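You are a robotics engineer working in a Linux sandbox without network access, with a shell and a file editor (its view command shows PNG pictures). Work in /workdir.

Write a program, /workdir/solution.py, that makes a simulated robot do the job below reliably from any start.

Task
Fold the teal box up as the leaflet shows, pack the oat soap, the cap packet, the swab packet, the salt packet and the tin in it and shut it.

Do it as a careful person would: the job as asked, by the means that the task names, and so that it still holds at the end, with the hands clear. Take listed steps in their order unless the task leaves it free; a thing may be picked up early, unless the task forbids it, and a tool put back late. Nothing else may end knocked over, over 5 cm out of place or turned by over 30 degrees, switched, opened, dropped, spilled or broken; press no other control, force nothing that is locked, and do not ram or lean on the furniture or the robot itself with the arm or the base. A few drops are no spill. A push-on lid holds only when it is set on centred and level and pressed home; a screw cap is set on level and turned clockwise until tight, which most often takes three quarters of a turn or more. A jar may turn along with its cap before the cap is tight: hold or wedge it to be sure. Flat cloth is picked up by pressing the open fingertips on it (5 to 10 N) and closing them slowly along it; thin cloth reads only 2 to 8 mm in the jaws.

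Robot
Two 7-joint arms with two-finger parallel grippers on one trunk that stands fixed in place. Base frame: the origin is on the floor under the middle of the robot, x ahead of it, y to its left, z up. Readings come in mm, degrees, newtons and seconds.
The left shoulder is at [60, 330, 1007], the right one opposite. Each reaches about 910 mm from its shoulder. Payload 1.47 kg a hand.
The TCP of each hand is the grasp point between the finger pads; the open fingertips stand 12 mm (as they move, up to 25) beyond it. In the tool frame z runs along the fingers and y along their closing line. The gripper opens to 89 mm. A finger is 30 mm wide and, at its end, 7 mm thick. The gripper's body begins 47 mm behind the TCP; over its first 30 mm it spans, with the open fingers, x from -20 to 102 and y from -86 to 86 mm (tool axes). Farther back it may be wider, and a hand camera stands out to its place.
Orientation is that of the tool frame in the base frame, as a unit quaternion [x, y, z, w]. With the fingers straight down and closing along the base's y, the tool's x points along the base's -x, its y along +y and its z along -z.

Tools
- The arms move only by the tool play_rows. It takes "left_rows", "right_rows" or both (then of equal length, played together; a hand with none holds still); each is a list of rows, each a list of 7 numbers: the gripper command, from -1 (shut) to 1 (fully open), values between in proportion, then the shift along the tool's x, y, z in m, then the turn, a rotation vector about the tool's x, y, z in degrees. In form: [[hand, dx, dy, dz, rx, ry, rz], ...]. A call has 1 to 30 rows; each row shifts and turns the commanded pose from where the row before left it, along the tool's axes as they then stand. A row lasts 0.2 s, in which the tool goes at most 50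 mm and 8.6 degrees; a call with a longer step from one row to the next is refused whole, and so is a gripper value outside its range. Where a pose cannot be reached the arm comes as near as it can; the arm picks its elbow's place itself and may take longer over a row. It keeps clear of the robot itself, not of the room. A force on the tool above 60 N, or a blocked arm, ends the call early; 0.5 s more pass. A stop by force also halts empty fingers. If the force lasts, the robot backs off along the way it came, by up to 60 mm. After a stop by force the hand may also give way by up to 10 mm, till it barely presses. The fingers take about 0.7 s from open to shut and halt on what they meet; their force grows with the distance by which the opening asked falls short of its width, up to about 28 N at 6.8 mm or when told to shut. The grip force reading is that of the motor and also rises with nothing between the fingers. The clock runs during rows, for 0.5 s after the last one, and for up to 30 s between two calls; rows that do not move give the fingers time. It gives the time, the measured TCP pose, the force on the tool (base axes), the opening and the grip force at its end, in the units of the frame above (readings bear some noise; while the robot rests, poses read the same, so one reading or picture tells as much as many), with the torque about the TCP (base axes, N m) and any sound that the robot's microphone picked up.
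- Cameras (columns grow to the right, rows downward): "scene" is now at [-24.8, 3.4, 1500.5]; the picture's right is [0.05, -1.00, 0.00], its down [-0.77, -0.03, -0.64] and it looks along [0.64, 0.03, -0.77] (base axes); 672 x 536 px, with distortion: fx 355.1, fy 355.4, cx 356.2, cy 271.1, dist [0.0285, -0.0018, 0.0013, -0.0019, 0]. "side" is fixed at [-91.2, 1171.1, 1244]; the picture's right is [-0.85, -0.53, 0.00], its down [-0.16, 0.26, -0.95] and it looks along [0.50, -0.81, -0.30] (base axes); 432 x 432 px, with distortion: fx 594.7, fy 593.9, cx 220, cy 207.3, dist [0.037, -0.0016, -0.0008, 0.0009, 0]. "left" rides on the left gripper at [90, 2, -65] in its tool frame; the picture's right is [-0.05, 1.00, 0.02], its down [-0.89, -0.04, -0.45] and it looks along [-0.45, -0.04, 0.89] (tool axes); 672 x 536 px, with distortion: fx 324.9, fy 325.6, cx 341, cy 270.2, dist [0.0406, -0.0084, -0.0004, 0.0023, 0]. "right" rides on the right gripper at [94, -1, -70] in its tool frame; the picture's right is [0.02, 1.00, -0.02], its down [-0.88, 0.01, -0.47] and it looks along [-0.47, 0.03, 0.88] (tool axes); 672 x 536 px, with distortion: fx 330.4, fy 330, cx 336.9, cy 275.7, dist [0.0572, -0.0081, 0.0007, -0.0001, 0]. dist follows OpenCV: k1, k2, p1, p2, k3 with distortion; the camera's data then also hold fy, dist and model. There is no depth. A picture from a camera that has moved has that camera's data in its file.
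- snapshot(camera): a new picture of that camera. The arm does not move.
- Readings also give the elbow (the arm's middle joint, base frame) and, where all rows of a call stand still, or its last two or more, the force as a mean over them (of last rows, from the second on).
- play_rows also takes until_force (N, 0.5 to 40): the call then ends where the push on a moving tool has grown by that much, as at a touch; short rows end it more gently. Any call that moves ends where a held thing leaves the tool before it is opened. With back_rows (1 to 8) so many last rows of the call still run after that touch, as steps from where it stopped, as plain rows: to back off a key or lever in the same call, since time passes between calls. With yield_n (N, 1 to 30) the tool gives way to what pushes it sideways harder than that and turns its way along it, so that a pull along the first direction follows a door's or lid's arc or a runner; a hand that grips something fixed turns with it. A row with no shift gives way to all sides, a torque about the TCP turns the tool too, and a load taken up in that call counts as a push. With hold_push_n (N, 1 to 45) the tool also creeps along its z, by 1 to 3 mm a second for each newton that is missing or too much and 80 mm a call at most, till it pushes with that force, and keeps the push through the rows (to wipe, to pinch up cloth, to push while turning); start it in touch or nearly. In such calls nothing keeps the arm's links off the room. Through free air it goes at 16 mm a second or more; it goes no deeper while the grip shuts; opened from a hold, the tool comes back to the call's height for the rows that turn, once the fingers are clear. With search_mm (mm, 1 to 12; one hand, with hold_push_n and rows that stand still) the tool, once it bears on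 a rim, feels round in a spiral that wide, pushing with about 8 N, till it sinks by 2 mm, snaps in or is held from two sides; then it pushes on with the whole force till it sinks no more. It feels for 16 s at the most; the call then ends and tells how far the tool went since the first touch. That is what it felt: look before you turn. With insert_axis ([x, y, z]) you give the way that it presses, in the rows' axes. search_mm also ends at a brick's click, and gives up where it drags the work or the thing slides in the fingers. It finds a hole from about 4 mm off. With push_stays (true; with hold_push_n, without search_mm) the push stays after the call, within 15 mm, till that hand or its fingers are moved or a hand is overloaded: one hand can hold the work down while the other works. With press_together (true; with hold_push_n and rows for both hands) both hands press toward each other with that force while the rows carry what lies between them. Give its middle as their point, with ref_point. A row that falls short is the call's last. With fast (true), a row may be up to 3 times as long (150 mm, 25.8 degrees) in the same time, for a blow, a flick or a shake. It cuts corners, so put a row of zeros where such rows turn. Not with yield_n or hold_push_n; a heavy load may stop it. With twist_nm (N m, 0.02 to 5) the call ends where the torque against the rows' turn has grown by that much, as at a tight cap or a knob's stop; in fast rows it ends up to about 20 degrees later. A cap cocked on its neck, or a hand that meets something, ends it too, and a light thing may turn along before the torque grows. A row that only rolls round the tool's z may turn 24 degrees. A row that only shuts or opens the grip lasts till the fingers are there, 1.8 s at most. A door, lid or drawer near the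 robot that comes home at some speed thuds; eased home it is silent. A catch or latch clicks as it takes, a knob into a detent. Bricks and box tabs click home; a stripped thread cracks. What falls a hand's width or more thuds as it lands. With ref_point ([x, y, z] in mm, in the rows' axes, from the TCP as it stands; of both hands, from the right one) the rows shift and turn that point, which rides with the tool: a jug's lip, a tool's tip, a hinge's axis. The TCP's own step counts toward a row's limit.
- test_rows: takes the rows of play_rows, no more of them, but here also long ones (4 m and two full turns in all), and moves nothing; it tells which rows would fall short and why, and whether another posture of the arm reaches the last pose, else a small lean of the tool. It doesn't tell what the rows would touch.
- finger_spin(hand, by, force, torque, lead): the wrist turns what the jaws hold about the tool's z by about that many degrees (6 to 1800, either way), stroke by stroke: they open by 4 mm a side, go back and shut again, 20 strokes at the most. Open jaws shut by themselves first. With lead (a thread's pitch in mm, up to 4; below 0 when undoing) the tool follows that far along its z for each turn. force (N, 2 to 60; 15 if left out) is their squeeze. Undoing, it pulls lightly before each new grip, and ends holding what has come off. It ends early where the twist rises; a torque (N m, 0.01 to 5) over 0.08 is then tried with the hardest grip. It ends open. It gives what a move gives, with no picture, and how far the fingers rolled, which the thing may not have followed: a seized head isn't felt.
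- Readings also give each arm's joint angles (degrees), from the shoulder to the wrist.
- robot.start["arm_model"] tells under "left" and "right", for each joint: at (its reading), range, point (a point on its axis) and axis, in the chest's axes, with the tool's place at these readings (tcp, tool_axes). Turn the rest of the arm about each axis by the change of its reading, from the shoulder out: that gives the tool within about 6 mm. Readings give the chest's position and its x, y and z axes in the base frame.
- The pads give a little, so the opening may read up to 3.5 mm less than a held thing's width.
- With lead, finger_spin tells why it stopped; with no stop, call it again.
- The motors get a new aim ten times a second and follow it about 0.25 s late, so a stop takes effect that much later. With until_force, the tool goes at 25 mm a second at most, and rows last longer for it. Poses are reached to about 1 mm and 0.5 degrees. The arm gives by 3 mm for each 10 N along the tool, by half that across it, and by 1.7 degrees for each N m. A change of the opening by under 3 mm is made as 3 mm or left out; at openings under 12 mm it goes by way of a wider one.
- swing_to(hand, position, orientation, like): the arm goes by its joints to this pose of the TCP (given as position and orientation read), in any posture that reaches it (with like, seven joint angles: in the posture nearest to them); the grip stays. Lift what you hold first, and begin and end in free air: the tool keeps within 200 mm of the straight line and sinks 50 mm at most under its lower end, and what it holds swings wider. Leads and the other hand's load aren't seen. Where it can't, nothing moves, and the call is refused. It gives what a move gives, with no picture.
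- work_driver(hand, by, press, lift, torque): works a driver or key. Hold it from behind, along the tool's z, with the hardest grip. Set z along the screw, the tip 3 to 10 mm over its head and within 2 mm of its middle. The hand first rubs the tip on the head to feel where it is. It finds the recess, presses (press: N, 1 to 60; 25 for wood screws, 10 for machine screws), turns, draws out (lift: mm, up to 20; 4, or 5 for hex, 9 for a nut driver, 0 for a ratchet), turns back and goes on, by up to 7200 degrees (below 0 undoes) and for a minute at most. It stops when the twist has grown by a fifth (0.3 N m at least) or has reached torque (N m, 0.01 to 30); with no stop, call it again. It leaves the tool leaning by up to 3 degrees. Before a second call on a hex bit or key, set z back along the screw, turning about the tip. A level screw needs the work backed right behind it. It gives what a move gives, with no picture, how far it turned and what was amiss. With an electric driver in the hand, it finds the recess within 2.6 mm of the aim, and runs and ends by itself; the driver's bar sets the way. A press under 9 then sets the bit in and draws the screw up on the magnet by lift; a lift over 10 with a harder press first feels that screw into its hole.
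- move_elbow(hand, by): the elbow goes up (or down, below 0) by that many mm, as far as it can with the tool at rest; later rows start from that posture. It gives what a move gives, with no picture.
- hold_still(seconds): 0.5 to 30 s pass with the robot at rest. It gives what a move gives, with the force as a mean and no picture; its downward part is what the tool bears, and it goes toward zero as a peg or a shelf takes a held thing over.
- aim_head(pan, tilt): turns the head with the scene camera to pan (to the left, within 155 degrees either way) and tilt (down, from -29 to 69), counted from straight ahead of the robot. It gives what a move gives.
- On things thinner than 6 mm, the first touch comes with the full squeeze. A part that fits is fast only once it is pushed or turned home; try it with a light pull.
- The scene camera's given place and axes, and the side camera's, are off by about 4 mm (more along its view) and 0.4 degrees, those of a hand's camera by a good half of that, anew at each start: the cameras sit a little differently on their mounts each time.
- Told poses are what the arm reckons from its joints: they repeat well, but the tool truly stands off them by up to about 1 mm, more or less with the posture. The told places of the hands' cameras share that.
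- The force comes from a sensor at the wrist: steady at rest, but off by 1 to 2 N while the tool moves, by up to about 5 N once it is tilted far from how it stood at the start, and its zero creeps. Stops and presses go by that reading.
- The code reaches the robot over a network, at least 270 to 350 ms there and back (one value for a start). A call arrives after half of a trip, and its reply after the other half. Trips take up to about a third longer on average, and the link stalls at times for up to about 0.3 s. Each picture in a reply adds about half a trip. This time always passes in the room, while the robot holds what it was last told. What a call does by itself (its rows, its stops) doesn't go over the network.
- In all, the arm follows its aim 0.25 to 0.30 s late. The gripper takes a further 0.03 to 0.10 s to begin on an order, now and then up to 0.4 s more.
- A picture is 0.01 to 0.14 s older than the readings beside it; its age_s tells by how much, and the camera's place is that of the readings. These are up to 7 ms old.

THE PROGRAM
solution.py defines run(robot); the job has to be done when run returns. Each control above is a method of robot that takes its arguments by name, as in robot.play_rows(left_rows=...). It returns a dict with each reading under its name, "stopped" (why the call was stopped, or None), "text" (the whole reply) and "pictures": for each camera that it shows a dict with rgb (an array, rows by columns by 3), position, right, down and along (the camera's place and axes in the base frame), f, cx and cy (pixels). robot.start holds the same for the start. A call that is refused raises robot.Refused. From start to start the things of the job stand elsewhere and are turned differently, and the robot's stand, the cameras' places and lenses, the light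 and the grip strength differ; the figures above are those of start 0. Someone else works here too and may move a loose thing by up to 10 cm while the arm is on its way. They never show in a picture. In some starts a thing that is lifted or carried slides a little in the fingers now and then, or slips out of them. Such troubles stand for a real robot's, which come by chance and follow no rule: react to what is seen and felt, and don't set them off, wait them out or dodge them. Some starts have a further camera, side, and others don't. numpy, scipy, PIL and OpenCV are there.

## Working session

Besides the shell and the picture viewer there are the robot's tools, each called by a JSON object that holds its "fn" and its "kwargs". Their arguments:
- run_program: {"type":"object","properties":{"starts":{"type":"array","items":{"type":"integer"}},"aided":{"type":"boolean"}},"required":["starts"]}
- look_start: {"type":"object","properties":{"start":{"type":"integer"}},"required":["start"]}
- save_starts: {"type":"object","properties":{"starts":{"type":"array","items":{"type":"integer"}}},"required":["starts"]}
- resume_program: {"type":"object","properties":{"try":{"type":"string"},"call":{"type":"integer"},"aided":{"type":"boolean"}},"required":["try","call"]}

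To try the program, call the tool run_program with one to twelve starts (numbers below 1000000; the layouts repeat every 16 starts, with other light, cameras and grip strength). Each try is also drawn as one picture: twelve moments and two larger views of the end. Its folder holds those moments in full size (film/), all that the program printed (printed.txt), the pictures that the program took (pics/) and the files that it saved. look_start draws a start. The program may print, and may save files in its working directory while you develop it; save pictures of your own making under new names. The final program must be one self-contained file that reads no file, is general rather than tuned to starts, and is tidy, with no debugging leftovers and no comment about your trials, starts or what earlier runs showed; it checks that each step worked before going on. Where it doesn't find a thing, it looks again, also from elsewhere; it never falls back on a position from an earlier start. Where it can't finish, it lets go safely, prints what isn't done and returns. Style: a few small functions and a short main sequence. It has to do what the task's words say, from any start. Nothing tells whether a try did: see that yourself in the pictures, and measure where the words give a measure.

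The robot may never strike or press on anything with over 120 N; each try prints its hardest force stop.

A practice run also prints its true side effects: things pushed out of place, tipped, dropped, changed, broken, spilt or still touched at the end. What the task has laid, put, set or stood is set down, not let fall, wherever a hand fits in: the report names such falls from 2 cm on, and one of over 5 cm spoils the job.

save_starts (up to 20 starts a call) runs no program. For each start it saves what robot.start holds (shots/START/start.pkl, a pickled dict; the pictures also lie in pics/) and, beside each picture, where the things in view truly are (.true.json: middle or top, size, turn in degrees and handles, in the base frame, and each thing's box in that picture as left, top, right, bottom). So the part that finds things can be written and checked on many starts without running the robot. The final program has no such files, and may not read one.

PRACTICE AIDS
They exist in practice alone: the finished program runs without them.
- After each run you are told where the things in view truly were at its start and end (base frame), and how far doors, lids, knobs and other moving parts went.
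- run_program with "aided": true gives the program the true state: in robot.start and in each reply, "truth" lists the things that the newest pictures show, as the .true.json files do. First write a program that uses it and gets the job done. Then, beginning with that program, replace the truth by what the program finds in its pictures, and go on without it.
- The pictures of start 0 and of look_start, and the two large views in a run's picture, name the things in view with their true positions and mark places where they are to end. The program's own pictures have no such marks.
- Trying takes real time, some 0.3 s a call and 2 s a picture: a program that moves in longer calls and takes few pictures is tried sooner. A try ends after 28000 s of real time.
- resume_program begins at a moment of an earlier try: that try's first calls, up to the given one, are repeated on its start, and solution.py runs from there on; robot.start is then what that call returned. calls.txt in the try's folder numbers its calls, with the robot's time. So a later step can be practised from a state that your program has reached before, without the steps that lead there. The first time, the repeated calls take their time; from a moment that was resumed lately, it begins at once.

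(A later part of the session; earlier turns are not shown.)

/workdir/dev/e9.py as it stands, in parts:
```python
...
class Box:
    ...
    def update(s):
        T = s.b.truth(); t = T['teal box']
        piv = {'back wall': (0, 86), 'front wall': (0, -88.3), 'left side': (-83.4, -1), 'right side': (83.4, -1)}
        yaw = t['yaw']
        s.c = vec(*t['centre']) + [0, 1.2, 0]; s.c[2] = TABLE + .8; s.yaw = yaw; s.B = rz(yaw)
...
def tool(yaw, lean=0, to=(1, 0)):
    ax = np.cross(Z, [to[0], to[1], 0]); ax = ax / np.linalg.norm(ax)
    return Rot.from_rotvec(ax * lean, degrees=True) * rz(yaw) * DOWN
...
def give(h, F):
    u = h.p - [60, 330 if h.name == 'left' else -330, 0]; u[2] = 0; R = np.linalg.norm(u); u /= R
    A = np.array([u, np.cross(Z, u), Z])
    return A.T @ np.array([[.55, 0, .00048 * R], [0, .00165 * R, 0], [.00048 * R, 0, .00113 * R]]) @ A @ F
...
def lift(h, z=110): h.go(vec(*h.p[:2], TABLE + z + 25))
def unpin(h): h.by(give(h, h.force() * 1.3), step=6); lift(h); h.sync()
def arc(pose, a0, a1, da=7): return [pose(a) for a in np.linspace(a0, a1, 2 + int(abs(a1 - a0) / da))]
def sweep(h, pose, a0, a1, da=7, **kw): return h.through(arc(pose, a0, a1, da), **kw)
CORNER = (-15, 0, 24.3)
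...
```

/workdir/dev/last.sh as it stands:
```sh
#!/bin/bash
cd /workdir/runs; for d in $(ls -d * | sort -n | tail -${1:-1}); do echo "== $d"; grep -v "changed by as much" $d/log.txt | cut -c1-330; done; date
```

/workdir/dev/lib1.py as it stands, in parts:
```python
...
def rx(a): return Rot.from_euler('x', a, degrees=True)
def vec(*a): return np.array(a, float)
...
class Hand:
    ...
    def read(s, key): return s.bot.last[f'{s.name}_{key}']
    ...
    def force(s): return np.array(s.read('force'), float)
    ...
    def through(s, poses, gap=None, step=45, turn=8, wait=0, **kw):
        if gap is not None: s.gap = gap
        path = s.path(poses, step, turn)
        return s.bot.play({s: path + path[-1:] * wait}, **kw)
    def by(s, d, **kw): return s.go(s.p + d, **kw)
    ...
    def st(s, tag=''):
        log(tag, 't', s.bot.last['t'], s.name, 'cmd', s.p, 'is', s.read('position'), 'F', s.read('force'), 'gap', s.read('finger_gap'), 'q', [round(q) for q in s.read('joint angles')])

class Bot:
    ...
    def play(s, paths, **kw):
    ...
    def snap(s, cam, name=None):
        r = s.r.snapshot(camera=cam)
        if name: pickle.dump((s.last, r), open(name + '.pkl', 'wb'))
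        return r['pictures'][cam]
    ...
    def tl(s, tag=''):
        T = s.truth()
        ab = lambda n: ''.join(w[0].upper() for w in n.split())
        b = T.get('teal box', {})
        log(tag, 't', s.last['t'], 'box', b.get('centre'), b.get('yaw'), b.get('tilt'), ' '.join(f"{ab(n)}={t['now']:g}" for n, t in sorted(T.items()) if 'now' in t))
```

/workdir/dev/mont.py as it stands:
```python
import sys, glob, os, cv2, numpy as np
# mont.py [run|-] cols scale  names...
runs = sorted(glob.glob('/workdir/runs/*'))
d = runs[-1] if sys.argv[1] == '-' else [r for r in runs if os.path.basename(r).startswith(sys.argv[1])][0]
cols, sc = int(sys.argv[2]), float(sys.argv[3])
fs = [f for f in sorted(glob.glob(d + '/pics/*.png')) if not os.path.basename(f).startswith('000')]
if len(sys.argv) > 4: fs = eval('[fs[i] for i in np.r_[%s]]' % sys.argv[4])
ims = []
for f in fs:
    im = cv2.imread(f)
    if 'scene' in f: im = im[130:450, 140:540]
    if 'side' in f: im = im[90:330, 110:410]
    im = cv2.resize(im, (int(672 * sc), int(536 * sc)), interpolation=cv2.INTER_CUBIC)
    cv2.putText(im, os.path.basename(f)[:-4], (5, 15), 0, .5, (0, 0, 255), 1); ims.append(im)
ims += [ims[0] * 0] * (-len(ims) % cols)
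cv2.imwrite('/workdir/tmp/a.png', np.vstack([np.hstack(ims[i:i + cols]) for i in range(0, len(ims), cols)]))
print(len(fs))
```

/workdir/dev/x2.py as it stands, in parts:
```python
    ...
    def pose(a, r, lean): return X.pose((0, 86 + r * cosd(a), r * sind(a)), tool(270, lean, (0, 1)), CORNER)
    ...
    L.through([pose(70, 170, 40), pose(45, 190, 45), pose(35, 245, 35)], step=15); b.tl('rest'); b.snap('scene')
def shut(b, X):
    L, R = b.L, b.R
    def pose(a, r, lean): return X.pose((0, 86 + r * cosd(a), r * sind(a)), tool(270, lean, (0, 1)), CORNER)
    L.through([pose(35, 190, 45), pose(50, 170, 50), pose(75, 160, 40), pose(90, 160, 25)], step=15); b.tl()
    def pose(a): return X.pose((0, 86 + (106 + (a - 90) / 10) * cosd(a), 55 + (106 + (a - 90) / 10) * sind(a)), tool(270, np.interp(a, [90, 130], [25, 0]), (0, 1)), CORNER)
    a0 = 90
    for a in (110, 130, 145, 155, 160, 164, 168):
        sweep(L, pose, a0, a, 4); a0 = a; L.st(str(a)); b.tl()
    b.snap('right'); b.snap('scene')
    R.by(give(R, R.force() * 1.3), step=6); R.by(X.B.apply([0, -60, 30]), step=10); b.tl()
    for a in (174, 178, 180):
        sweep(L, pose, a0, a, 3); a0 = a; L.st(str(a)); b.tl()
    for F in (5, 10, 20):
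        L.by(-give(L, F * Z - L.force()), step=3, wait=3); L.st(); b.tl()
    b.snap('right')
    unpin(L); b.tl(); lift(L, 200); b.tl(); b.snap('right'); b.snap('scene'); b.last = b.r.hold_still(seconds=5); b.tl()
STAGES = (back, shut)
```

```bash
cd /workdir && dev/last.sh | sed 's/ gap .*//; s/FW=89.5 //; s/[LR]S=89.3 //g' && python3 dev/mont.py - 3 0.7
```

```text
== 051_start12
 t 487.2 right cmd [ 483.5 -216.8  811.3] is [486.8, -216.3, 820.3] F [1.5, 1.5, 18.1]
 t 490.1 left cmd [411.8 107.1 787.1] is [411.1, 107.3, 787.1] F [0.4, -0.2, -0.2]
 t 490.1 box [488.0, -119.0, 747.0] 0.0 0 BW=-0.5 IW=88.4 LBE=88.4 LLW=97.5 L=0.1 LF=96.2 RLW=96.2 WT=90.8
shut t 491.6 left cmd [411.8 107.1 787.1] is [411.0, 107.3, 787.4] F [0.9, -1.0, -0.1]
 t 491.6 box [487.0, -119.0, 747.0] 0.0 0 BW=-0.5 IW=88.4 LBE=88.4 LLW=96 L=-0 LF=96.2 RLW=96.2 WT=90.8
20 t 493.6 left cmd [411.8  85.  832.2] is [411.1, 87.2, 831.8] F [-1.0, 2.0, -0.3]
 t 493.6 box [487.0, -119.0, 750.0] 0.0 2 BW=9.8 FW=90.4 IW=88.4 LBE=88.4 LLW=96.3 L=8.1 LF=96.2 RLW=96.2 WT=90.8
50 t 496.1 left cmd [411.8  26.8 879.2] is [411.2, 28.7, 879.3] F [0.0, 1.7, 0.0]
 t 496.1 box [487.0, -119.0, 747.0] 0.0 0 BW=46.6 IW=88.2 LBE=88.4 LLW=95.9 L=3 LF=96.2 RLW=96.2 WT=91
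70 t 498.2 left cmd [411.8 -22.  891.2] is [411.1, -20.6, 892.2] F [0.3, 1.0, 0.1]
 t 498.2 box [487.0, -120.0, 747.0] 0.0 0 BW=67.6 IW=88.2 LBE=88.4 LLW=95.5 L=2.1 LF=96.2 RLW=96.2 WT=91.1
 t 504.6 box [487.0, -120.0, 747.0] 0.0 0 BW=27.1 IW=88.1 LBE=88.4 LLW=95.7 L=-0.4 LF=96.1 WT=91.1
open t 506.1 box [487.0, -120.0, 747.0] 0.0 0 BW=22.2 IW=88.1 LBE=88.4 LLW=95.7 L=-1.2 LF=96.1 WT=91.1
 t 507.4 box [487.0, -120.0, 747.0] 0.0 0 BW=22.2 IW=88.1 LBE=88.4 LLW=95.7 L=-1.2 LF=96.1 WT=91.1
 t 510.2 box [487.0, -120.0, 747.0] 0.0 0 IW=88.1 LBE=88.4 LLW=95.7 L=-1.2 LF=96.1 RLW=96.2 WT=91.1
(6, 205, 28) t 512.5 left cmd [488.  196.7 782.8] is [487.1, 197.3, 783.2] F [-0.1, -0.1, -0.3]
 t 512.5 box [487.0, -120.0, 747.0] 0.0 0 IW=88.1 LBE=88.4 LLW=95.7 L=-1.2 LF=96.1 RLW=96.2 WT=91.1
(25, 185, 40) t 515.0 left cmd [488.  163.  834.2] is [487.3, 163.3, 834.1] F [0.1, 0.2, -0.5]
 t 515.0 box [487.0, -120.0, 747.0] 0.0 0 BW=29.8 IW=88.1 LLW=95.7 L=-0.5 LF=96.1 RLW=96.2 WT=91.2
(50, 170, 50) t 517.2 left cmd [488.  105.7 881.4] is [487.4, 106.1, 882.1] F [0.2, 0.7, -0.5]
 t 517.2 box [487.0, -120.0, 747.0] 0.0 0 BW=48.2 IW=88.1 LLW=95.7 L=2.9 LF=96.1 RLW=96.2 WT=91.2
(75, 160, 40) t 520.3 left cmd [488.   36.7 910.5] is [486.6, 37.0, 910.1] F [0.1, 0.6, -0.5]
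 t 520.3 box [487.0, -120.0, 747.0] 0.0 0 BW=70.2 IW=88.1 LLW=95.7 L=7.2 LF=96.1 RLW=96.1 WT=91.2
(97, 160, 20) t 522.8 left cmd [488.  -28.9 923.5] is [486.0, -28.5, 922.6] F [0.1, 0.3, 0.0]
 t 522.8 box [488.0, -120.0, 747.0] 0.0 0 BW=90.4 IW=88.1 LLW=95.7 L=9.8 LF=96.1 RLW=96.1 WT=91.2
 t 526.9 box [488.0, -120.0, 747.0] 0.0 0 BW=90.4 IW=88.1 LLW=95.7 L=9.6 LF=96.1 RLW=96.1 WT=91.2
rest t 531.8 box [488.0, -120.0, 747.0] 0.0 0 IW=88 LLW=95.7 L=-0.9 LF=96.1 RLW=96.1 WT=91.2
=== done back 531.8
 t 536.5 box [495.0, -214.0, 747.0] 5.0 0 BW=30.5 IW=88 LBE=88.9 LS=89.4 RBE=89.6 RLW=96.1 RS=89.4 WT=91.3
110 t 539.6 left cmd [488.  -48.8 924. ] is [486.4, -48.1, 923.4] F [0.1, -0.2, -0.3]
 t 539.6 box [495.0, -214.0, 747.0] 5.0 0 BW=30.5 IW=88 LBE=88.9 LS=89.4 RBE=89.6 RLW=96.1 RS=89.4 WT=91.3
130 t 541.9 left cmd [488.  -87.5 910.6] is [486.4, -86.9, 910.4] F [0.3, -0.4, -0.4]
 t 541.9 box [495.0, -214.0, 747.0] 5.0 0 BW=30.5 IW=88 LBE=88.9 LS=89.4 L=-40 RBE=89.6 RS=89.4 WT=91.3
145 t 543.8 left cmd [ 488.  -108.1  890.3] is [485.9, -107.7, 889.8] F [0.0, -0.3, 0.0]
 t 543.8 box [495.0, -214.0, 747.0] 5.0 0 BW=30.5 IW=88 LBE=88.9 LS=89.4 L=-40 RBE=89.6 RS=89.4 WT=91.3
155 t 545.5 left cmd [ 488.  -118.8  873.8] is [485.7, -117.5, 873.9] F [-0.1, -0.4, -0.1]
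 t 545.5 box [495.0, -214.0, 747.0] 5.0 0 BW=30.5 IW=88 LBE=88.9 LS=89.4 L=-40 RBE=89.6 RS=89.4 WT=91.3
160 t 547.0 left cmd [ 488.  -123.   864.9] is [485.6, -122.5, 865.3] F [0.2, -0.4, -0.1]
 t 547.0 box [495.0, -214.0, 747.0] 5.0 0 BW=30.5 IW=88 LBE=88.9 LS=89.4 L=-40 RBE=89.6 RS=89.4 WT=91.3
164 t 549.3 left cmd [ 488.  -125.8  857.6] is [486.3, -124.7, 857.4] F [0.0, -0.5, -0.2]
 t 549.3 box [495.0, -214.0, 747.0] 5.0 0 BW=30.5 IW=88 LBE=88.9 LS=89.4 L=-40 RBE=89.6 RS=89.4 WT=91.3
168 t 550.8 left cmd [ 488.  -128.1  850. ] is [487.0, -126.8, 849.6] F [-0.1, -0.5, 0.2]
 t 550.8 box [495.0, -214.0, 747.0] 5.0 0 BW=30.5 IW=88 LBE=88.9 LS=89.4 L=-40 RBE=89.6 RS=89.4 WT=91.3
 t 555.1 box [495.0, -214.0, 747.0] 5.0 0 BW=30.5 IW=88 LBE=88.9 LLW=95.7 LS=89.4 L=-40 RBE=89.6 RS=89.4 WT=91.3
174 t 556.8 left cmd [ 488.  -130.6  838.3] is [486.1, -130.1, 838.0] F [-0.1, -0.3, -0.2]
 t 556.8 box [495.0, -214.0, 747.0] 5.0 0 BW=30.5 IW=88 LBE=88.9 LLW=95.7 LS=89.4 L=-40 RBE=89.6 RS=89.4 WT=91.3
178 t 558.3 left cmd [ 488.  -131.5  830.3] is [486.1, -131.2, 829.8] F [-0.1, -0.3, 0.0]
 t 558.3 box [495.0, -214.0, 747.0] 5.0 0 BW=30.5 IW=88 LBE=88.9 LLW=95.7 LS=89.4 L=-40 RBE=89.6 RS=89.4 WT=91.3
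180 t 559.6 left cmd [ 488.  -131.8  826.3] is [486.1, -131.1, 826.0] F [-0.1, -0.3, 0.0]
 t 559.6 box [495.0, -214.0, 747.0] 5.0 0 BW=30.5 IW=88 LBE=88.9 LLW=95.7 LS=89.4 L=-40 RBE=89.6 RS=89.4 WT=91.3
 t 561.4 left cmd [ 486.8 -130.9  822.8] is [485.3, -129.9, 822.8] F [0.1, -0.3, 0.1]
 t 561.4 box [495.0, -214.0, 747.0] 5.0 0 BW=30.5 IW=88 LBE=88.9 LLW=95.7 LS=89.4 L=-40 RBE=89.6 RS=89.4 WT=91.3
 t 563.5 left cmd [ 484.8 -129.   815.8] is [483.0, -128.0, 815.7] F [0.0, -0.4, 0.2]
 t 563.5 box [495.0, -214.0, 747.0] 5.0 0 BW=30.5 IW=88 LBE=88.9 LLW=95.7 LS=89.4 L=-40 RBE=89.6 RS=89.4 WT=91.3
 t 566.2 left cmd [ 480.7 -124.9  801.9] is [479.1, -123.7, 802.3] F [0.0, -0.4, 0.0]
 t 566.2 box [495.0, -214.0, 747.0] 5.0 0 BW=30.5 IW=88 LBE=88.9 LLW=95.7 LS=89.4 L=-40 RBE=89.6 RS=89.4 WT=91.3
 t 569.0 box [495.0, -214.0, 747.0] 5.0 0 BW=30.5 IW=88 LBE=88.9 LS=89.4 RBE=89.6 RFE=89.6 RS=89.4 WT=91.3
 t 570.5 box [495.0, -214.0, 747.0] 5.0 0 BW=30.5 IW=88 LBE=88.9 LS=89.4 RBE=89.6 RFE=89.6 RS=89.4 WT=91.3
 t 577.3 box [495.0, -214.0, 747.0] 5.0 0 BW=30.5 IW=88 LBE=88.9 LS=89.4 RBE=89.6 RFE=89.6 RS=89.4 WT=91.3
=== done shut 577.3
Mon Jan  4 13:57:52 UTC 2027
8
```

View /workdir/tmp/a.png

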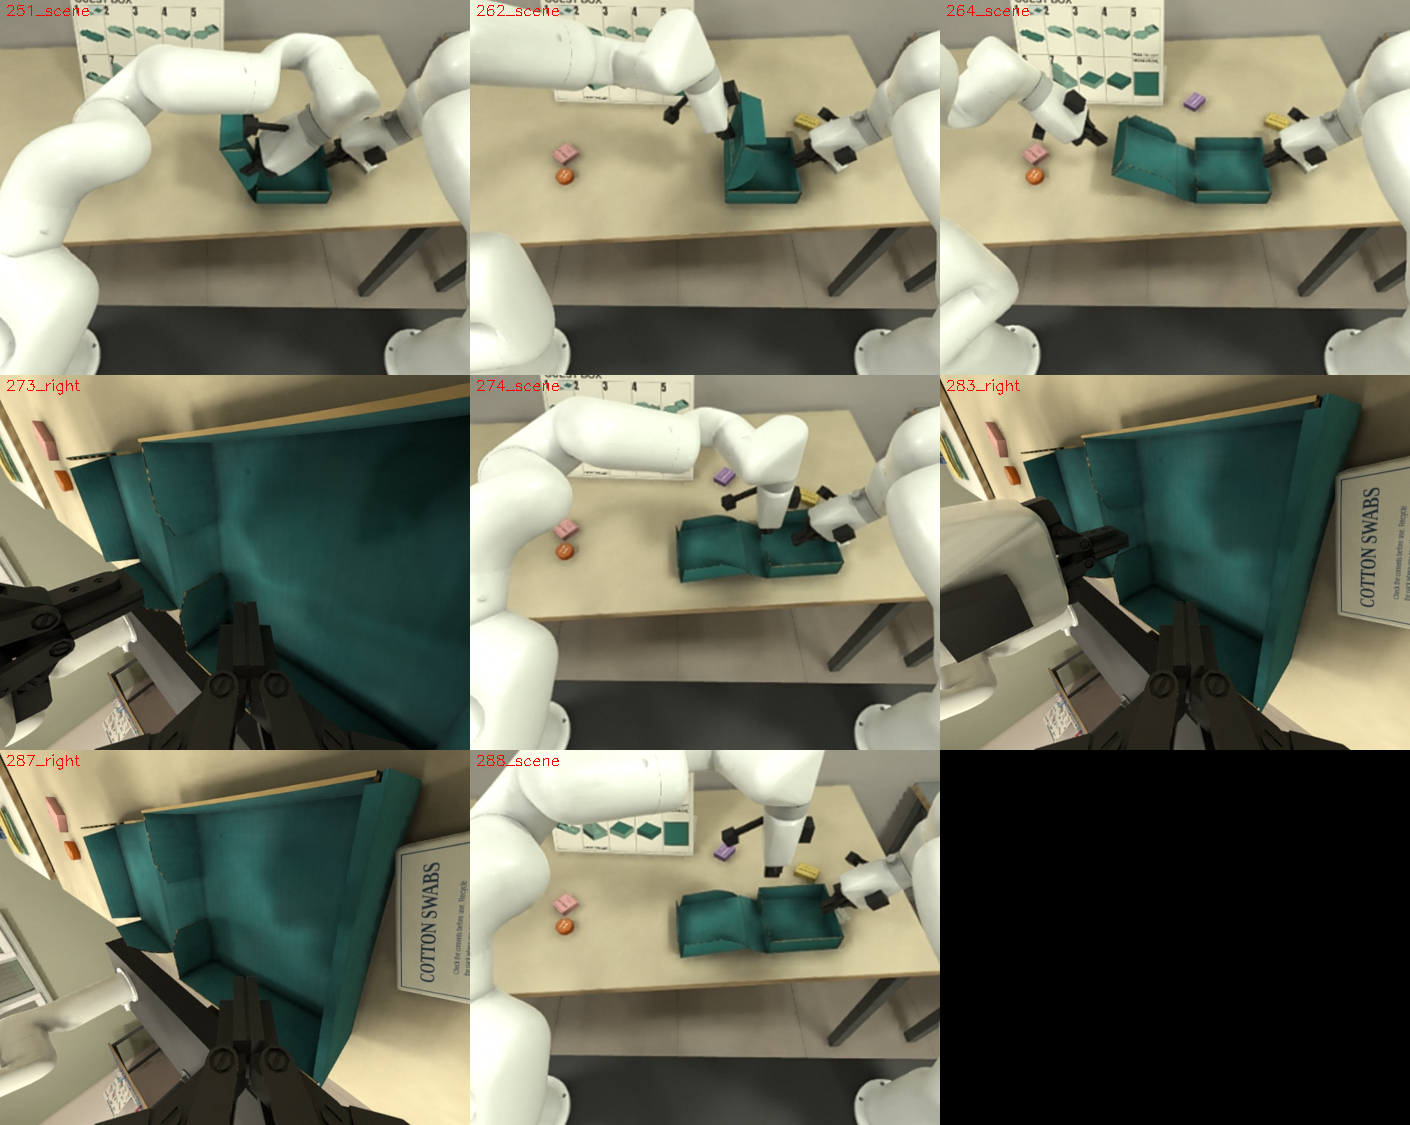

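```bash
cd /workdir && grep -n "" runs/051_start12/calls.txt | sed -n '207,216p' | cut -c1-150; python3 - <<'EOF'
s=open('dev/x2.py').read()
s=s.replace("L.through([pose(35, 190, 45), pose(50","L.through([pose(30, 255, 30), pose(10, 245, 28), pose(8, 205, 28), pose(25, 185, 40), pose(50").replace("STAGES = (back, shut)","STAGES = (shut,)")
s=s.replace("def shut(b, X):\n    L, R = b.L, b.R\n","def shut(b, X):\n    L, R = b.L, b.R\n    R.p = vec(483.5, -216.8, 811.3)\n")
open('dev/x2.py','w').write(s)
EOF
cat dev/lib1.py dev/e9.py dev/x2.py > solution.py
```

```text
207:207 520.3 s play_rows
208:208 522.8 s play_rows
209:209 526.9 s play_rows
210:210 527.2 s snapshot
211:211 531.8 s play_rows
212:212 532.1 s snapshot
213:213 536.5 s play_rows
214:214 539.6 s play_rows
215:215 541.9 s play_rows
216:216 543.8 s play_rows
```

{"fn": "resume_program", "kwargs": {"try": "051_start12", "call": 211, "aided": true}}

```text
start 12: the program ran to its end; ended at 578 s after 25 calls; force stops 0; side effects: none; picture: runs/052_start12/film.png
truly, at the start (base frame, mm): teal box middle [436.0, -2.0, 747.0], turned 2.0 degrees; oat soap middle [665.0, -271.0, 756.0], turned 60.0 degrees; teal box inside top [436.0, -1.0, 748.0], turned 2.0 degrees; cap packet middle [547.0, 392.0, 755.0], turned 48.0 degrees; swab packet middle [532.0, -316.0, 755.0], turned 29.0 degrees; salt packet middle [751.0, -38.0, 755.0], turned 144.0 degrees; tin middle [474.0, 375.0, 755.0], turned 161.0 degrees; teal box inner wall middle [440.0, -175.0, 747.0], turned to -0.0 degrees (shut 90.0, open 0.0); teal box right front ear middle [549.0, -113.0, 747.0], turned to -0.0 degrees (shut 90.0, open 0.0); teal box wall top middle [440.0, -146.0, 747.0], turned to -0.0 degrees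 (shut 90.0, open 0.0); teal box front wall middle [439.0, -116.0, 747.0], turned to -0.0 degrees (shut 90.0, open 0.0); teal box lid middle [430.0, 222.0, 747.0], turned to 0.0 degrees (shut 90.0, open 0.0); teal box back wall middle [433.0, 112.0, 747.0], turned to -0.0 degrees (shut 90.0, open 0.0); teal box left lid wing middle [328.0, 224.0, 747.0], turned to 0.0 degrees (shut 90.0, open 0.0); teal box right lid wing middle [531.0, 229.0, 747.0], turned to 0.0 degrees (shut 90.0, open 0.0); teal box right side middle [546.0, 1.0, 747.0], turned to -0.0 degrees (shut 90.0, open 0.0)
truly, at the end (base frame, mm): teal box middle [491.0, -118.0, 747.0], turned 1.0 degrees; oat soap middle [665.0, -271.0, 756.0], turned 60.0 degrees; teal box inside top [491.0, -117.0, 748.0], turned 1.0 degrees; cap packet middle [547.0, 392.0, 755.0], turned 48.0 degrees; swab packet middle [532.0, -316.0, 755.0], turned 29.0 degrees; salt packet middle [751.0, -38.0, 755.0], turned 144.0 degrees; tin middle [474.0, 375.0, 755.0], turned 161.0 degrees; teal box wall top middle [492.0, -203.0, 801.0], turned to 93.7 degrees (shut 90.0, open 0.0); teal box lid flap middle [492.0, -191.0, 895.0], turned to -8.6 degrees (shut 90.0, open 0.0); teal box front wall middle [492.0, -206.0, 774.0], turned to 89.5 degrees (shut 90.0, open 0.0); teal box inner wall middle [492.0, -201.0, 774.0], turned to 85.6 degrees (shut 90.0, open 0.0); teal box lid middle [490.0, -100.0, 841.0], turned to 65.9 degrees (shut 90.0, open 0.0); teal box right lid wing middle [568.0, -112.0, 824.0], turned to 95.6 degrees (shut 90.0, open 0.0); teal box left lid wing middle [413.0, -115.0, 824.0], turned to 95.8 degrees (shut 90.0, open 0.0); teal box left side middle [407.0, -120.0, 774.0], turned to 89.6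 degrees (shut 90.0, open 0.0); teal box right side middle [574.0, -117.0, 774.0], turned to 89.6 degrees (shut 90.0, open 0.0)
truly, parts that move: teal box inner wall turns from 90 (shut) to 0 (open) degrees: -0 at the start, -0 to 88.4 on the way, 85.6 at the end; teal box right front ear turns from 90 (shut) to 0 (open) degrees: -0 at the start, -0 to 89.6 on the way, 89.6 at the end; teal box wall top turns from 90 (shut) to 0 (open) degrees: -0 at the start, -0 to 93.7 on the way, 93.7 at the end; teal box front wall turns from 90 (shut) to 0 (open) degrees: -0 at the start, -0 to 90.4 on the way, 89.5 at the end; teal box lid turns from 90 (shut) to 0 (open) degrees: 0 at the start, -1.2 to 94.7 on the way, 65.9 at the end; teal box back wall turns from 90 (shut) to 0 (open) degrees: -0 at the start, -0.5 to 91 on the way, 85.3 at the end; teal box left lid wing turns from 90 (shut) to 0 (open) degrees: 0 at the start, 0 to 97.5 on the way, 95.8 at the end; teal box right lid wing turns from 90 (shut) to 0 (open) degrees: 0 at the start, 0 to 96.2 on the way, 95.6 at the end
```

```bash
cd /workdir && dev/last.sh | sed 's/ gap .*//; s/FW=89.5 //; s/[LR]S=89.3 //g' && python3 dev/mont.py - 3 0.7
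```

```text
== 052_start12
 t 538.5 box [488.0, -120.0, 747.0] 0.0 0 BW=86.6 IW=88 LLW=95.7 L=5.1 LF=96.1 RBE=89.6 RLW=96.1 WT=91.2
110 t 540.7 left cmd [488.  -49.8 924. ] is [489.1, -48.7, 924.4] F [-0.2, 0.3, -0.3]
 t 540.7 box [488.0, -120.0, 747.0] 0.0 0 BW=90.5 FW=89.6 IW=88 LLW=95.7 L=19.1 LF=96.1 RBE=90 RLW=96.1 WT=91.2
130 t 543.0 left cmd [488.  -88.5 910.6] is [489.3, -88.0, 911.4] F [0.6, 0.1, 0.0]
 t 543.0 box [488.0, -120.0, 747.0] 0.0 0 BW=90.5 FW=89.6 IW=87.9 LLW=95.7 L=39.1 LF=96.1 RBE=90 RLW=96.1 WT=91.4
145 t 544.9 left cmd [ 488.  -109.1  890.3] is [489.1, -108.5, 891.2] F [-0.2, 0.2, 0.2]
 t 544.9 box [488.0, -120.0, 747.0] 0.0 0 BW=90.5 IW=87.9 LLW=95.7 L=54 LF=96.1 RBE=90 RLW=96.1 WT=91.4
155 t 546.7 left cmd [ 488.  -119.8  873.8] is [488.6, -119.1, 874.5] F [-0.1, -0.3, 0.4]
 t 546.7 box [488.0, -120.0, 747.0] 0.0 0 BW=90.4 FW=89.6 IW=87.9 LLW=95.7 L=64 LF=96.1 RBE=90 RLW=96.1 WT=91.4
160 t 548.2 left cmd [ 488.  -124.   864.9] is [488.6, -121.8, 871.1] F [-4.0, 6.4, 8.3]
 t 548.2 box [488.0, -120.0, 747.0] 0.0 0 BW=90.5 IW=87.6 LLW=95.7 L=66 LF=96.3 RBE=90.1 RLW=96.1 WT=91.6
164 t 549.7 left cmd [ 488.  -126.8  857.6] is [489.9, -123.4, 870.4] F [-7.6, 13.1, 19.8]
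 t 549.7 box [489.0, -122.0, 747.0] 0.0 0 BW=90.7 IW=87.4 LLW=95.7 L=65.9 LF=96.6 RBE=98 RLW=96.1 WT=91.9
168 t 551.2 left cmd [ 488.  -129.1  850. ] is [491.1, -125.3, 870.4] F [-10.7, 19.5, 30.8]
 t 551.2 box [490.0, -123.0, 747.0] -1.0 0 BW=91 IW=86.8 LLW=95.7 LS=89.4 L=65.6 LF=97 RBE=110.8 RLW=96.1 RS=89.4 WT=92.4
 t 555.9 box [489.0, -118.0, 747.0] 1.0 0 IW=85.6 LLW=95.7 LS=89.5 L=80.2 LF=40.1 RLW=95.5 RS=89.5 WT=93.7
174 t 557.5 left cmd [ 488.  -131.6  838.3] is [489.3, -130.8, 839.1] F [0.0, -0.3, 0.0]
 t 557.5 box [489.0, -118.0, 747.0] 1.0 0 IW=85.6 LLW=95.7 LS=89.5 L=84 LF=40.2 RLW=95.5 RS=89.5 WT=93.7
178 t 559.0 left cmd [ 488.  -132.5  830.3] is [489.2, -132.0, 831.4] F [0.4, -0.7, 0.6]
 t 559.0 box [489.0, -118.0, 747.0] 1.0 0 IW=85.6 LLW=95.7 LS=89.5 L=87.1 LF=39.7 RLW=95.5 RS=89.5 WT=93.7
180 t 560.3 left cmd [ 488.  -132.8  826.3] is [489.4, -132.0, 829.5] F [-0.4, 0.4, 3.6]
 t 560.3 box [489.0, -118.0, 747.0] 1.0 0 IW=85.6 LLW=95.7 LS=89.5 L=87.8 LF=26.9 RLW=95.5 RS=89.5 WT=93.7
 t 562.0 left cmd [ 487.5 -132.3  825.1] is [489.1, -132.1, 828.9] F [0.4, 0.9, 4.0]
 t 562.0 box [489.0, -118.0, 747.0] 1.0 0 IW=85.6 LLW=95.7 LS=89.5 L=88.1 LF=20.8 RLW=95.5 RS=89.5 WT=93.7
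 t 563.9 left cmd [ 486.8 -130.1  820.7] is [489.2, -131.9, 827.1] F [0.2, -0.4, 7.1]
 t 563.9 box [489.0, -118.0, 747.0] 1.0 0 IW=85.6 LLW=95.7 LS=89.5 L=89.3 LF=-1.8 RLW=95.5 RS=89.5 WT=93.7
 t 566.1 left cmd [ 484.2 -127.6  811.7] is [488.7, -129.7, 821.9] F [2.8, -0.6, 11.8]
 t 566.1 box [489.0, -118.0, 747.0] 1.0 0 FW=89.4 IW=85.6 LLW=95.8 LS=89.6 L=94.7 LF=-66.3 RLW=95.6 RS=89.6 WT=93.7
 t 569.3 box [491.0, -118.0, 747.0] 1.0 0 BW=85.8 IW=85.6 LLW=95.8 LS=89.6 L=69.1 LF=-8.7 RLW=95.6 RS=89.6 WT=93.7
 t 570.7 box [491.0, -118.0, 747.0] 1.0 0 BW=85.3 IW=85.6 LLW=95.8 LS=89.6 L=65.9 LF=-8.6 RLW=95.6 RS=89.6 WT=93.7
 t 577.4 box [491.0, -118.0, 747.0] 1.0 0 IW=85.6 LLW=95.8 LS=89.6 L=65.9 LF=-8.6 RLW=95.6 RS=89.6 WT=93.7
=== done shut 577.4
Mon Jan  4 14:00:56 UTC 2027
5
```

View /workdir/tmp/a.png

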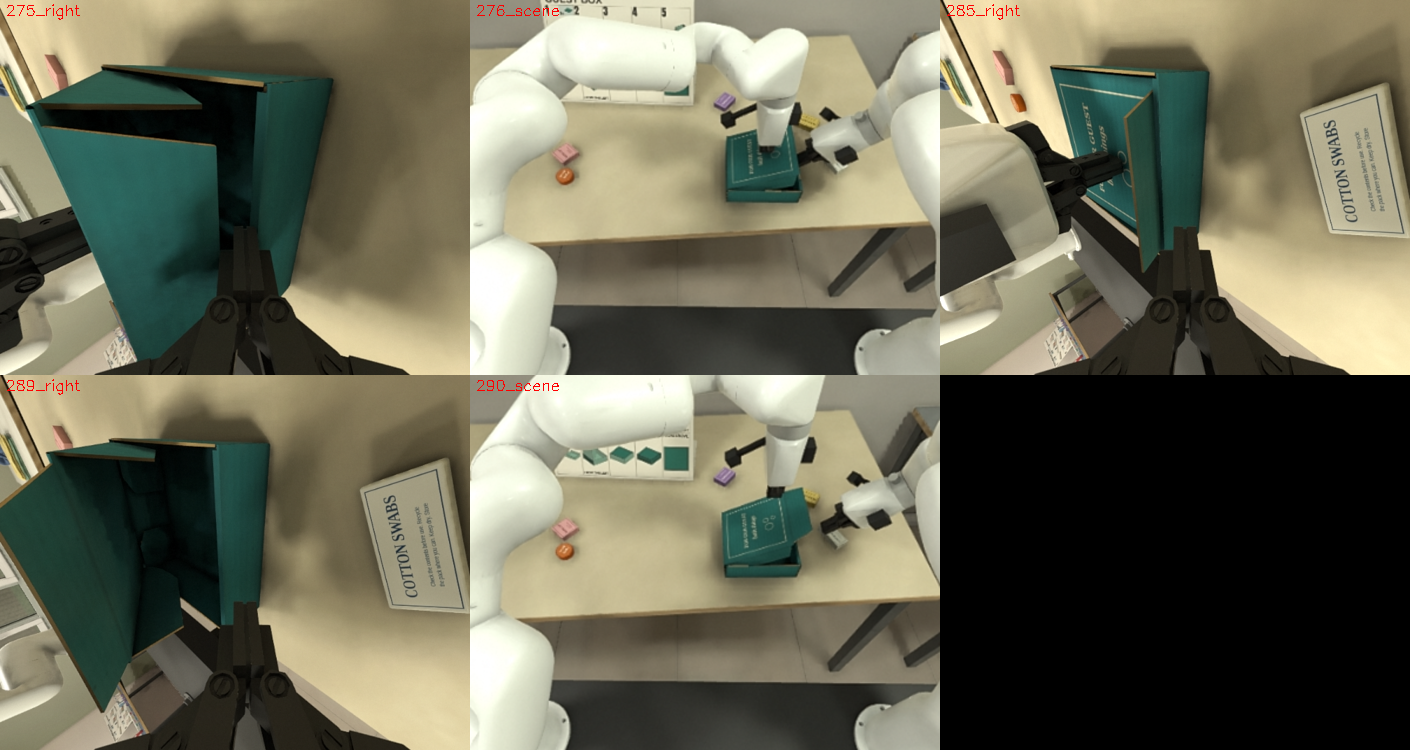

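```bash
cd /workdir && sed -n '211,217p' runs/052_start12/calls.txt; python3 - <<'EOF'
s=open('dev/x2.py').read()
s=s.replace("STAGES = (shut,)",'''def tuck(b, X):
    L, R = b.L, b.R
    R.p = vec(483.5, -216.8, 811.3); L.p = vec(488, -109.1, 890.3)
    R.by(give(R, R.force() * 1.3), step=6); R.by(X.B.apply([0, -20, 10]), step=10); b.tl(); X.update()
    def lid(a, s, depth): return vec(0, 86, 54) + rx(a).apply([0, s, depth])
    def pose(a): return X.pose(lid(a, 106 + (a - 90) / 10, -1), tool(270), CORNER)
    def poke(a, s): return X.pose(lid(a, s, 24), tool(180, 50, (0, -1)))
    sweep(L, pose, 145, 157, 4); b.tl(); L.st()
    R.through([poke(157, 190), poke(157, 162)], step=8); b.tl(); R.st()
    b.play({L: arc(pose, 157, 166, 3), R: arc(lambda a: poke(a, 162), 157, 166, 3)}); b.tl(); L.st(); R.st()
    b.snap('right')
    R.by(X.B.apply([0, -60, 30]), step=10); b.tl()
    a0 = 166
    for a in (174, 178, 180):
        sweep(L, pose, a0, a, 3); a0 = a; L.st(str(a)); b.tl()
    for F in (3, 6, 10):
        L.by(-give(L, F * Z - L.force()), step=3, wait=3); L.st(); b.tl()
    b.snap('right')
    unpin(L); b.tl(); lift(L, 200); b.tl(); b.snap('right'); b.snap('scene'); b.last = b.r.hold_still(seconds=5); b.tl()
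STAGES = (tuck,)''')
open('dev/x2.py','w').write(s)
EOF
cat dev/lib1.py dev/e9.py dev/x2.py > solution.py
```

```text
211 531.8 s play_rows
212 538.5 s play_rows
213 540.7 s play_rows
214 543.0 s play_rows
215 544.9 s play_rows
216 546.7 s play_rows
217 548.2 s play_rows
```

{"fn": "resume_program", "kwargs": {"try": "052_start12", "call": 215, "aided": true}}

```text
start 12: the program ran to its end; ended at 579 s after 20 calls; force stops 0; side effects: none; picture: runs/053_start12/film.png
truly, at the start (base frame, mm): teal box middle [436.0, -2.0, 747.0], turned 2.0 degrees; oat soap middle [665.0, -271.0, 756.0], turned 60.0 degrees; teal box inside top [436.0, -1.0, 748.0], turned 2.0 degrees; cap packet middle [547.0, 392.0, 755.0], turned 48.0 degrees; swab packet middle [532.0, -316.0, 755.0], turned 29.0 degrees; salt packet middle [751.0, -38.0, 755.0], turned 144.0 degrees; tin middle [474.0, 375.0, 755.0], turned 161.0 degrees; teal box inner wall middle [440.0, -175.0, 747.0], turned to -0.0 degrees (shut 90.0, open 0.0); teal box right front ear middle [549.0, -113.0, 747.0], turned to -0.0 degrees (shut 90.0, open 0.0); teal box wall top middle [440.0, -146.0, 747.0], turned to -0.0 degrees (shut 90.0, open 0.0); teal box front wall middle [439.0, -116.0, 747.0], turned to -0.0 degrees (shut 90.0, open 0.0); teal box lid middle [430.0, 222.0, 747.0], turned to 0.0 degrees (shut 90.0, open 0.0); teal box back wall middle [433.0, 112.0, 747.0], turned to -0.0 degrees (shut 90.0, open 0.0); teal box left lid wing middle [328.0, 224.0, 747.0], turned to 0.0 degrees (shut 90.0, open 0.0); teal box right lid wing middle [531.0, 229.0, 747.0], turned to 0.0 degrees (shut 90.0, open 0.0); teal box right side middle [546.0, 1.0, 747.0], turned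 to -0.0 degrees (shut 90.0, open 0.0)
truly, at the end (base frame, mm): teal box middle [488.0, -119.0, 747.0], turned 0.0 degrees; oat soap middle [665.0, -271.0, 756.0], turned 60.0 degrees; teal box inside top [488.0, -118.0, 748.0], turned 0.0 degrees; cap packet middle [547.0, 392.0, 755.0], turned 48.0 degrees; swab packet middle [532.0, -316.0, 755.0], turned 29.0 degrees; salt packet middle [751.0, -38.0, 755.0], turned 144.0 degrees; tin middle [474.0, 375.0, 755.0], turned 161.0 degrees; teal box lid flap middle [488.0, -181.0, 865.0], turned to 95.9 degrees (shut 90.0, open 0.0); teal box wall top middle [488.0, -204.0, 801.0], turned to 91.3 degrees (shut 90.0, open 0.0); teal box front wall middle [488.0, -207.0, 774.0], turned to 89.5 degrees (shut 90.0, open 0.0); teal box inner wall middle [488.0, -201.0, 774.0], turned to 87.9 degrees (shut 90.0, open 0.0); teal box lid middle [488.0, -99.0, 843.0], turned to 64.2 degrees (shut 90.0, open 0.0); teal box left lid wing middle [410.0, -113.0, 827.0], turned to 95.7 degrees (shut 90.0, open 0.0); teal box right lid wing middle [566.0, -114.0, 827.0], turned to 96.0 degrees (shut 90.0, open 0.0); teal box right side middle [572.0, -120.0, 774.0], turned to 89.4 degrees (shut 90.0, open 0.0); teal box left side middle [404.0, -119.0, 774.0], turned to 89.4 degrees (shut 90.0, open 0.0)
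truly, parts that move: teal box inner wall turns from 90 (shut) to 0 (open) degrees: -0 at the start, -0 to 88 on the way, 87.9 at the end; teal box right front ear turns from 90 (shut) to 0 (open) degrees: -0 at the start, -0 to 89.6 on the way, 89.6 at the end; teal box wall top turns from 90 (shut) to 0 (open) degrees: -0 at the start, -0 to 91.4 on the way, 91.3 at the end; teal box front wall turns from 90 (shut) to 0 (open) degrees: -0 at the start, -0 to 89.6 on the way, 89.5 at the end; teal box lid turns from 90 (shut) to 0 (open) degrees: 0 at the start, -0.9 to 91.8 on the way, 64.2 at the end; teal box back wall turns from 90 (shut) to 0 (open) degrees: -0 at the start, -0 to 90.4 on the way, 90.4 at the end; teal box left lid wing turns from 90 (shut) to 0 (open) degrees: 0 at the start, 0 to 95.7 on the way, 95.7 at the end; teal box right lid wing turns from 90 (shut) to 0 (open) degrees: 0 at the start, 0 to 96.1 on the way, 96 at the end
```

```bash
cd /workdir && dev/last.sh | sed 's/ gap .*//; s/FW=89.5 //; s/[LR]S=89.3 //g' && python3 dev/mont.py - 2 0.8
```

```text
== 053_start12
 t 547.8 box [488.0, -120.0, 747.0] 0.0 0 BW=90.4 IW=87.9 LLW=95.7 L=53.9 LF=96.1 RFE=89.6 RLW=96.1 WT=91.4
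 t 549.7 box [488.0, -123.0, 747.0] 0.0 0 IW=87.9 LLW=95.7 L=65.4 LF=96.1 RFE=89.6 RLW=96.1 WT=91.4
 t 549.7 left cmd [ 488.  -121.2  870.3] is [488.8, -121.1, 871.2] F [0.1, 0.1, 0.3]
 t 552.3 box [488.0, -120.0, 747.0] 0.0 0 IW=87.9 LLW=95.7 L=65.8 LF=112.1 RFE=89.6 RLW=96.1 WT=91.4
 t 552.3 right cmd [ 488.  -209.9  857.8] is [488.1, -209.2, 857.6] F [-0.1, -0.9, 0.0]
 t 554.2 box [489.0, -119.0, 747.0] 0.0 0 IW=87.9 LLW=95.7 L=75 LF=110.9 RFE=89.6 RLW=96.1 WT=91.4
 t 554.2 left cmd [ 488.  -127.8  853.8] is [489.5, -127.3, 854.9] F [0.3, 0.2, 0.4]
 t 554.2 right cmd [ 488.  -214.4  832.5] is [487.7, -214.2, 832.6] F [0.0, -0.9, 0.0]
 t 557.0 box [489.0, -119.0, 747.0] 0.0 0 IW=87.9 LLW=95.7 L=75 LF=97.5 RLW=96.1 WT=91.3
174 t 558.9 left cmd [ 488.  -131.5  838.3] is [489.6, -130.8, 839.3] F [0.1, -0.3, 0.2]
 t 558.9 box [489.0, -119.0, 747.0] 0.0 0 IW=87.9 LLW=95.7 L=83 LF=96.1 RLW=96.1 WT=91.3
178 t 560.4 left cmd [ 488.  -132.5  830.3] is [489.7, -132.2, 831.1] F [0.2, -0.4, 0.4]
 t 560.4 box [489.0, -119.0, 747.0] 0.0 0 IW=87.9 LLW=95.7 L=87.1 LF=96 RLW=96.1 WT=91.3
180 t 561.8 left cmd [ 488.  -132.8  826.3] is [488.9, -132.2, 826.7] F [0.1, -0.3, 0.4]
 t 561.8 box [489.0, -119.0, 747.0] 0.0 0 IW=87.9 LLW=95.7 L=89.4 LF=96 RLW=96.1 WT=91.3
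 t 563.5 left cmd [ 487.5 -132.4  824.5] is [488.9, -132.2, 824.9] F [0.2, -0.5, 0.7]
 t 563.5 box [489.0, -119.0, 747.0] 0.0 0 IW=87.9 LLW=95.7 L=90.5 LF=95.9 RLW=96.1 WT=91.3
 t 565.3 left cmd [ 486.4 -131.6  820.9] is [487.5, -131.5, 822.9] F [-0.8, -0.8, 2.6]
 t 565.3 box [488.0, -119.0, 747.0] 0.0 0 IW=87.9 LLW=95.7 LS=89.4 L=91.8 LF=96 RLW=96.1 RS=89.4 WT=91.3
 t 567.2 left cmd [ 484.1 -130.8  815.7] is [487.4, -131.5, 822.6] F [0.4, -0.6, 8.5]
 t 567.2 box [488.0, -119.0, 747.0] 0.0 0 IW=87.9 LLW=95.7 LS=89.4 L=91.8 LF=96.1 RLW=96.1 RS=89.4 WT=91.3
 t 570.5 box [488.0, -119.0, 747.0] 0.0 0 IW=87.9 LLW=95.7 LS=89.4 L=69.5 LF=95.9 RLW=96 RS=89.4 WT=91.3
 t 571.9 box [488.0, -119.0, 747.0] 0.0 0 IW=87.9 LLW=95.7 LS=89.4 L=64.2 LF=95.9 RLW=96 RS=89.4 WT=91.3
 t 578.6 box [488.0, -119.0, 747.0] 0.0 0 IW=87.9 LLW=95.7 LS=89.4 L=64.2 LF=95.9 RLW=96 RS=89.4 WT=91.3
=== done tuck 578.6
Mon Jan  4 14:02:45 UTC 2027
4
```

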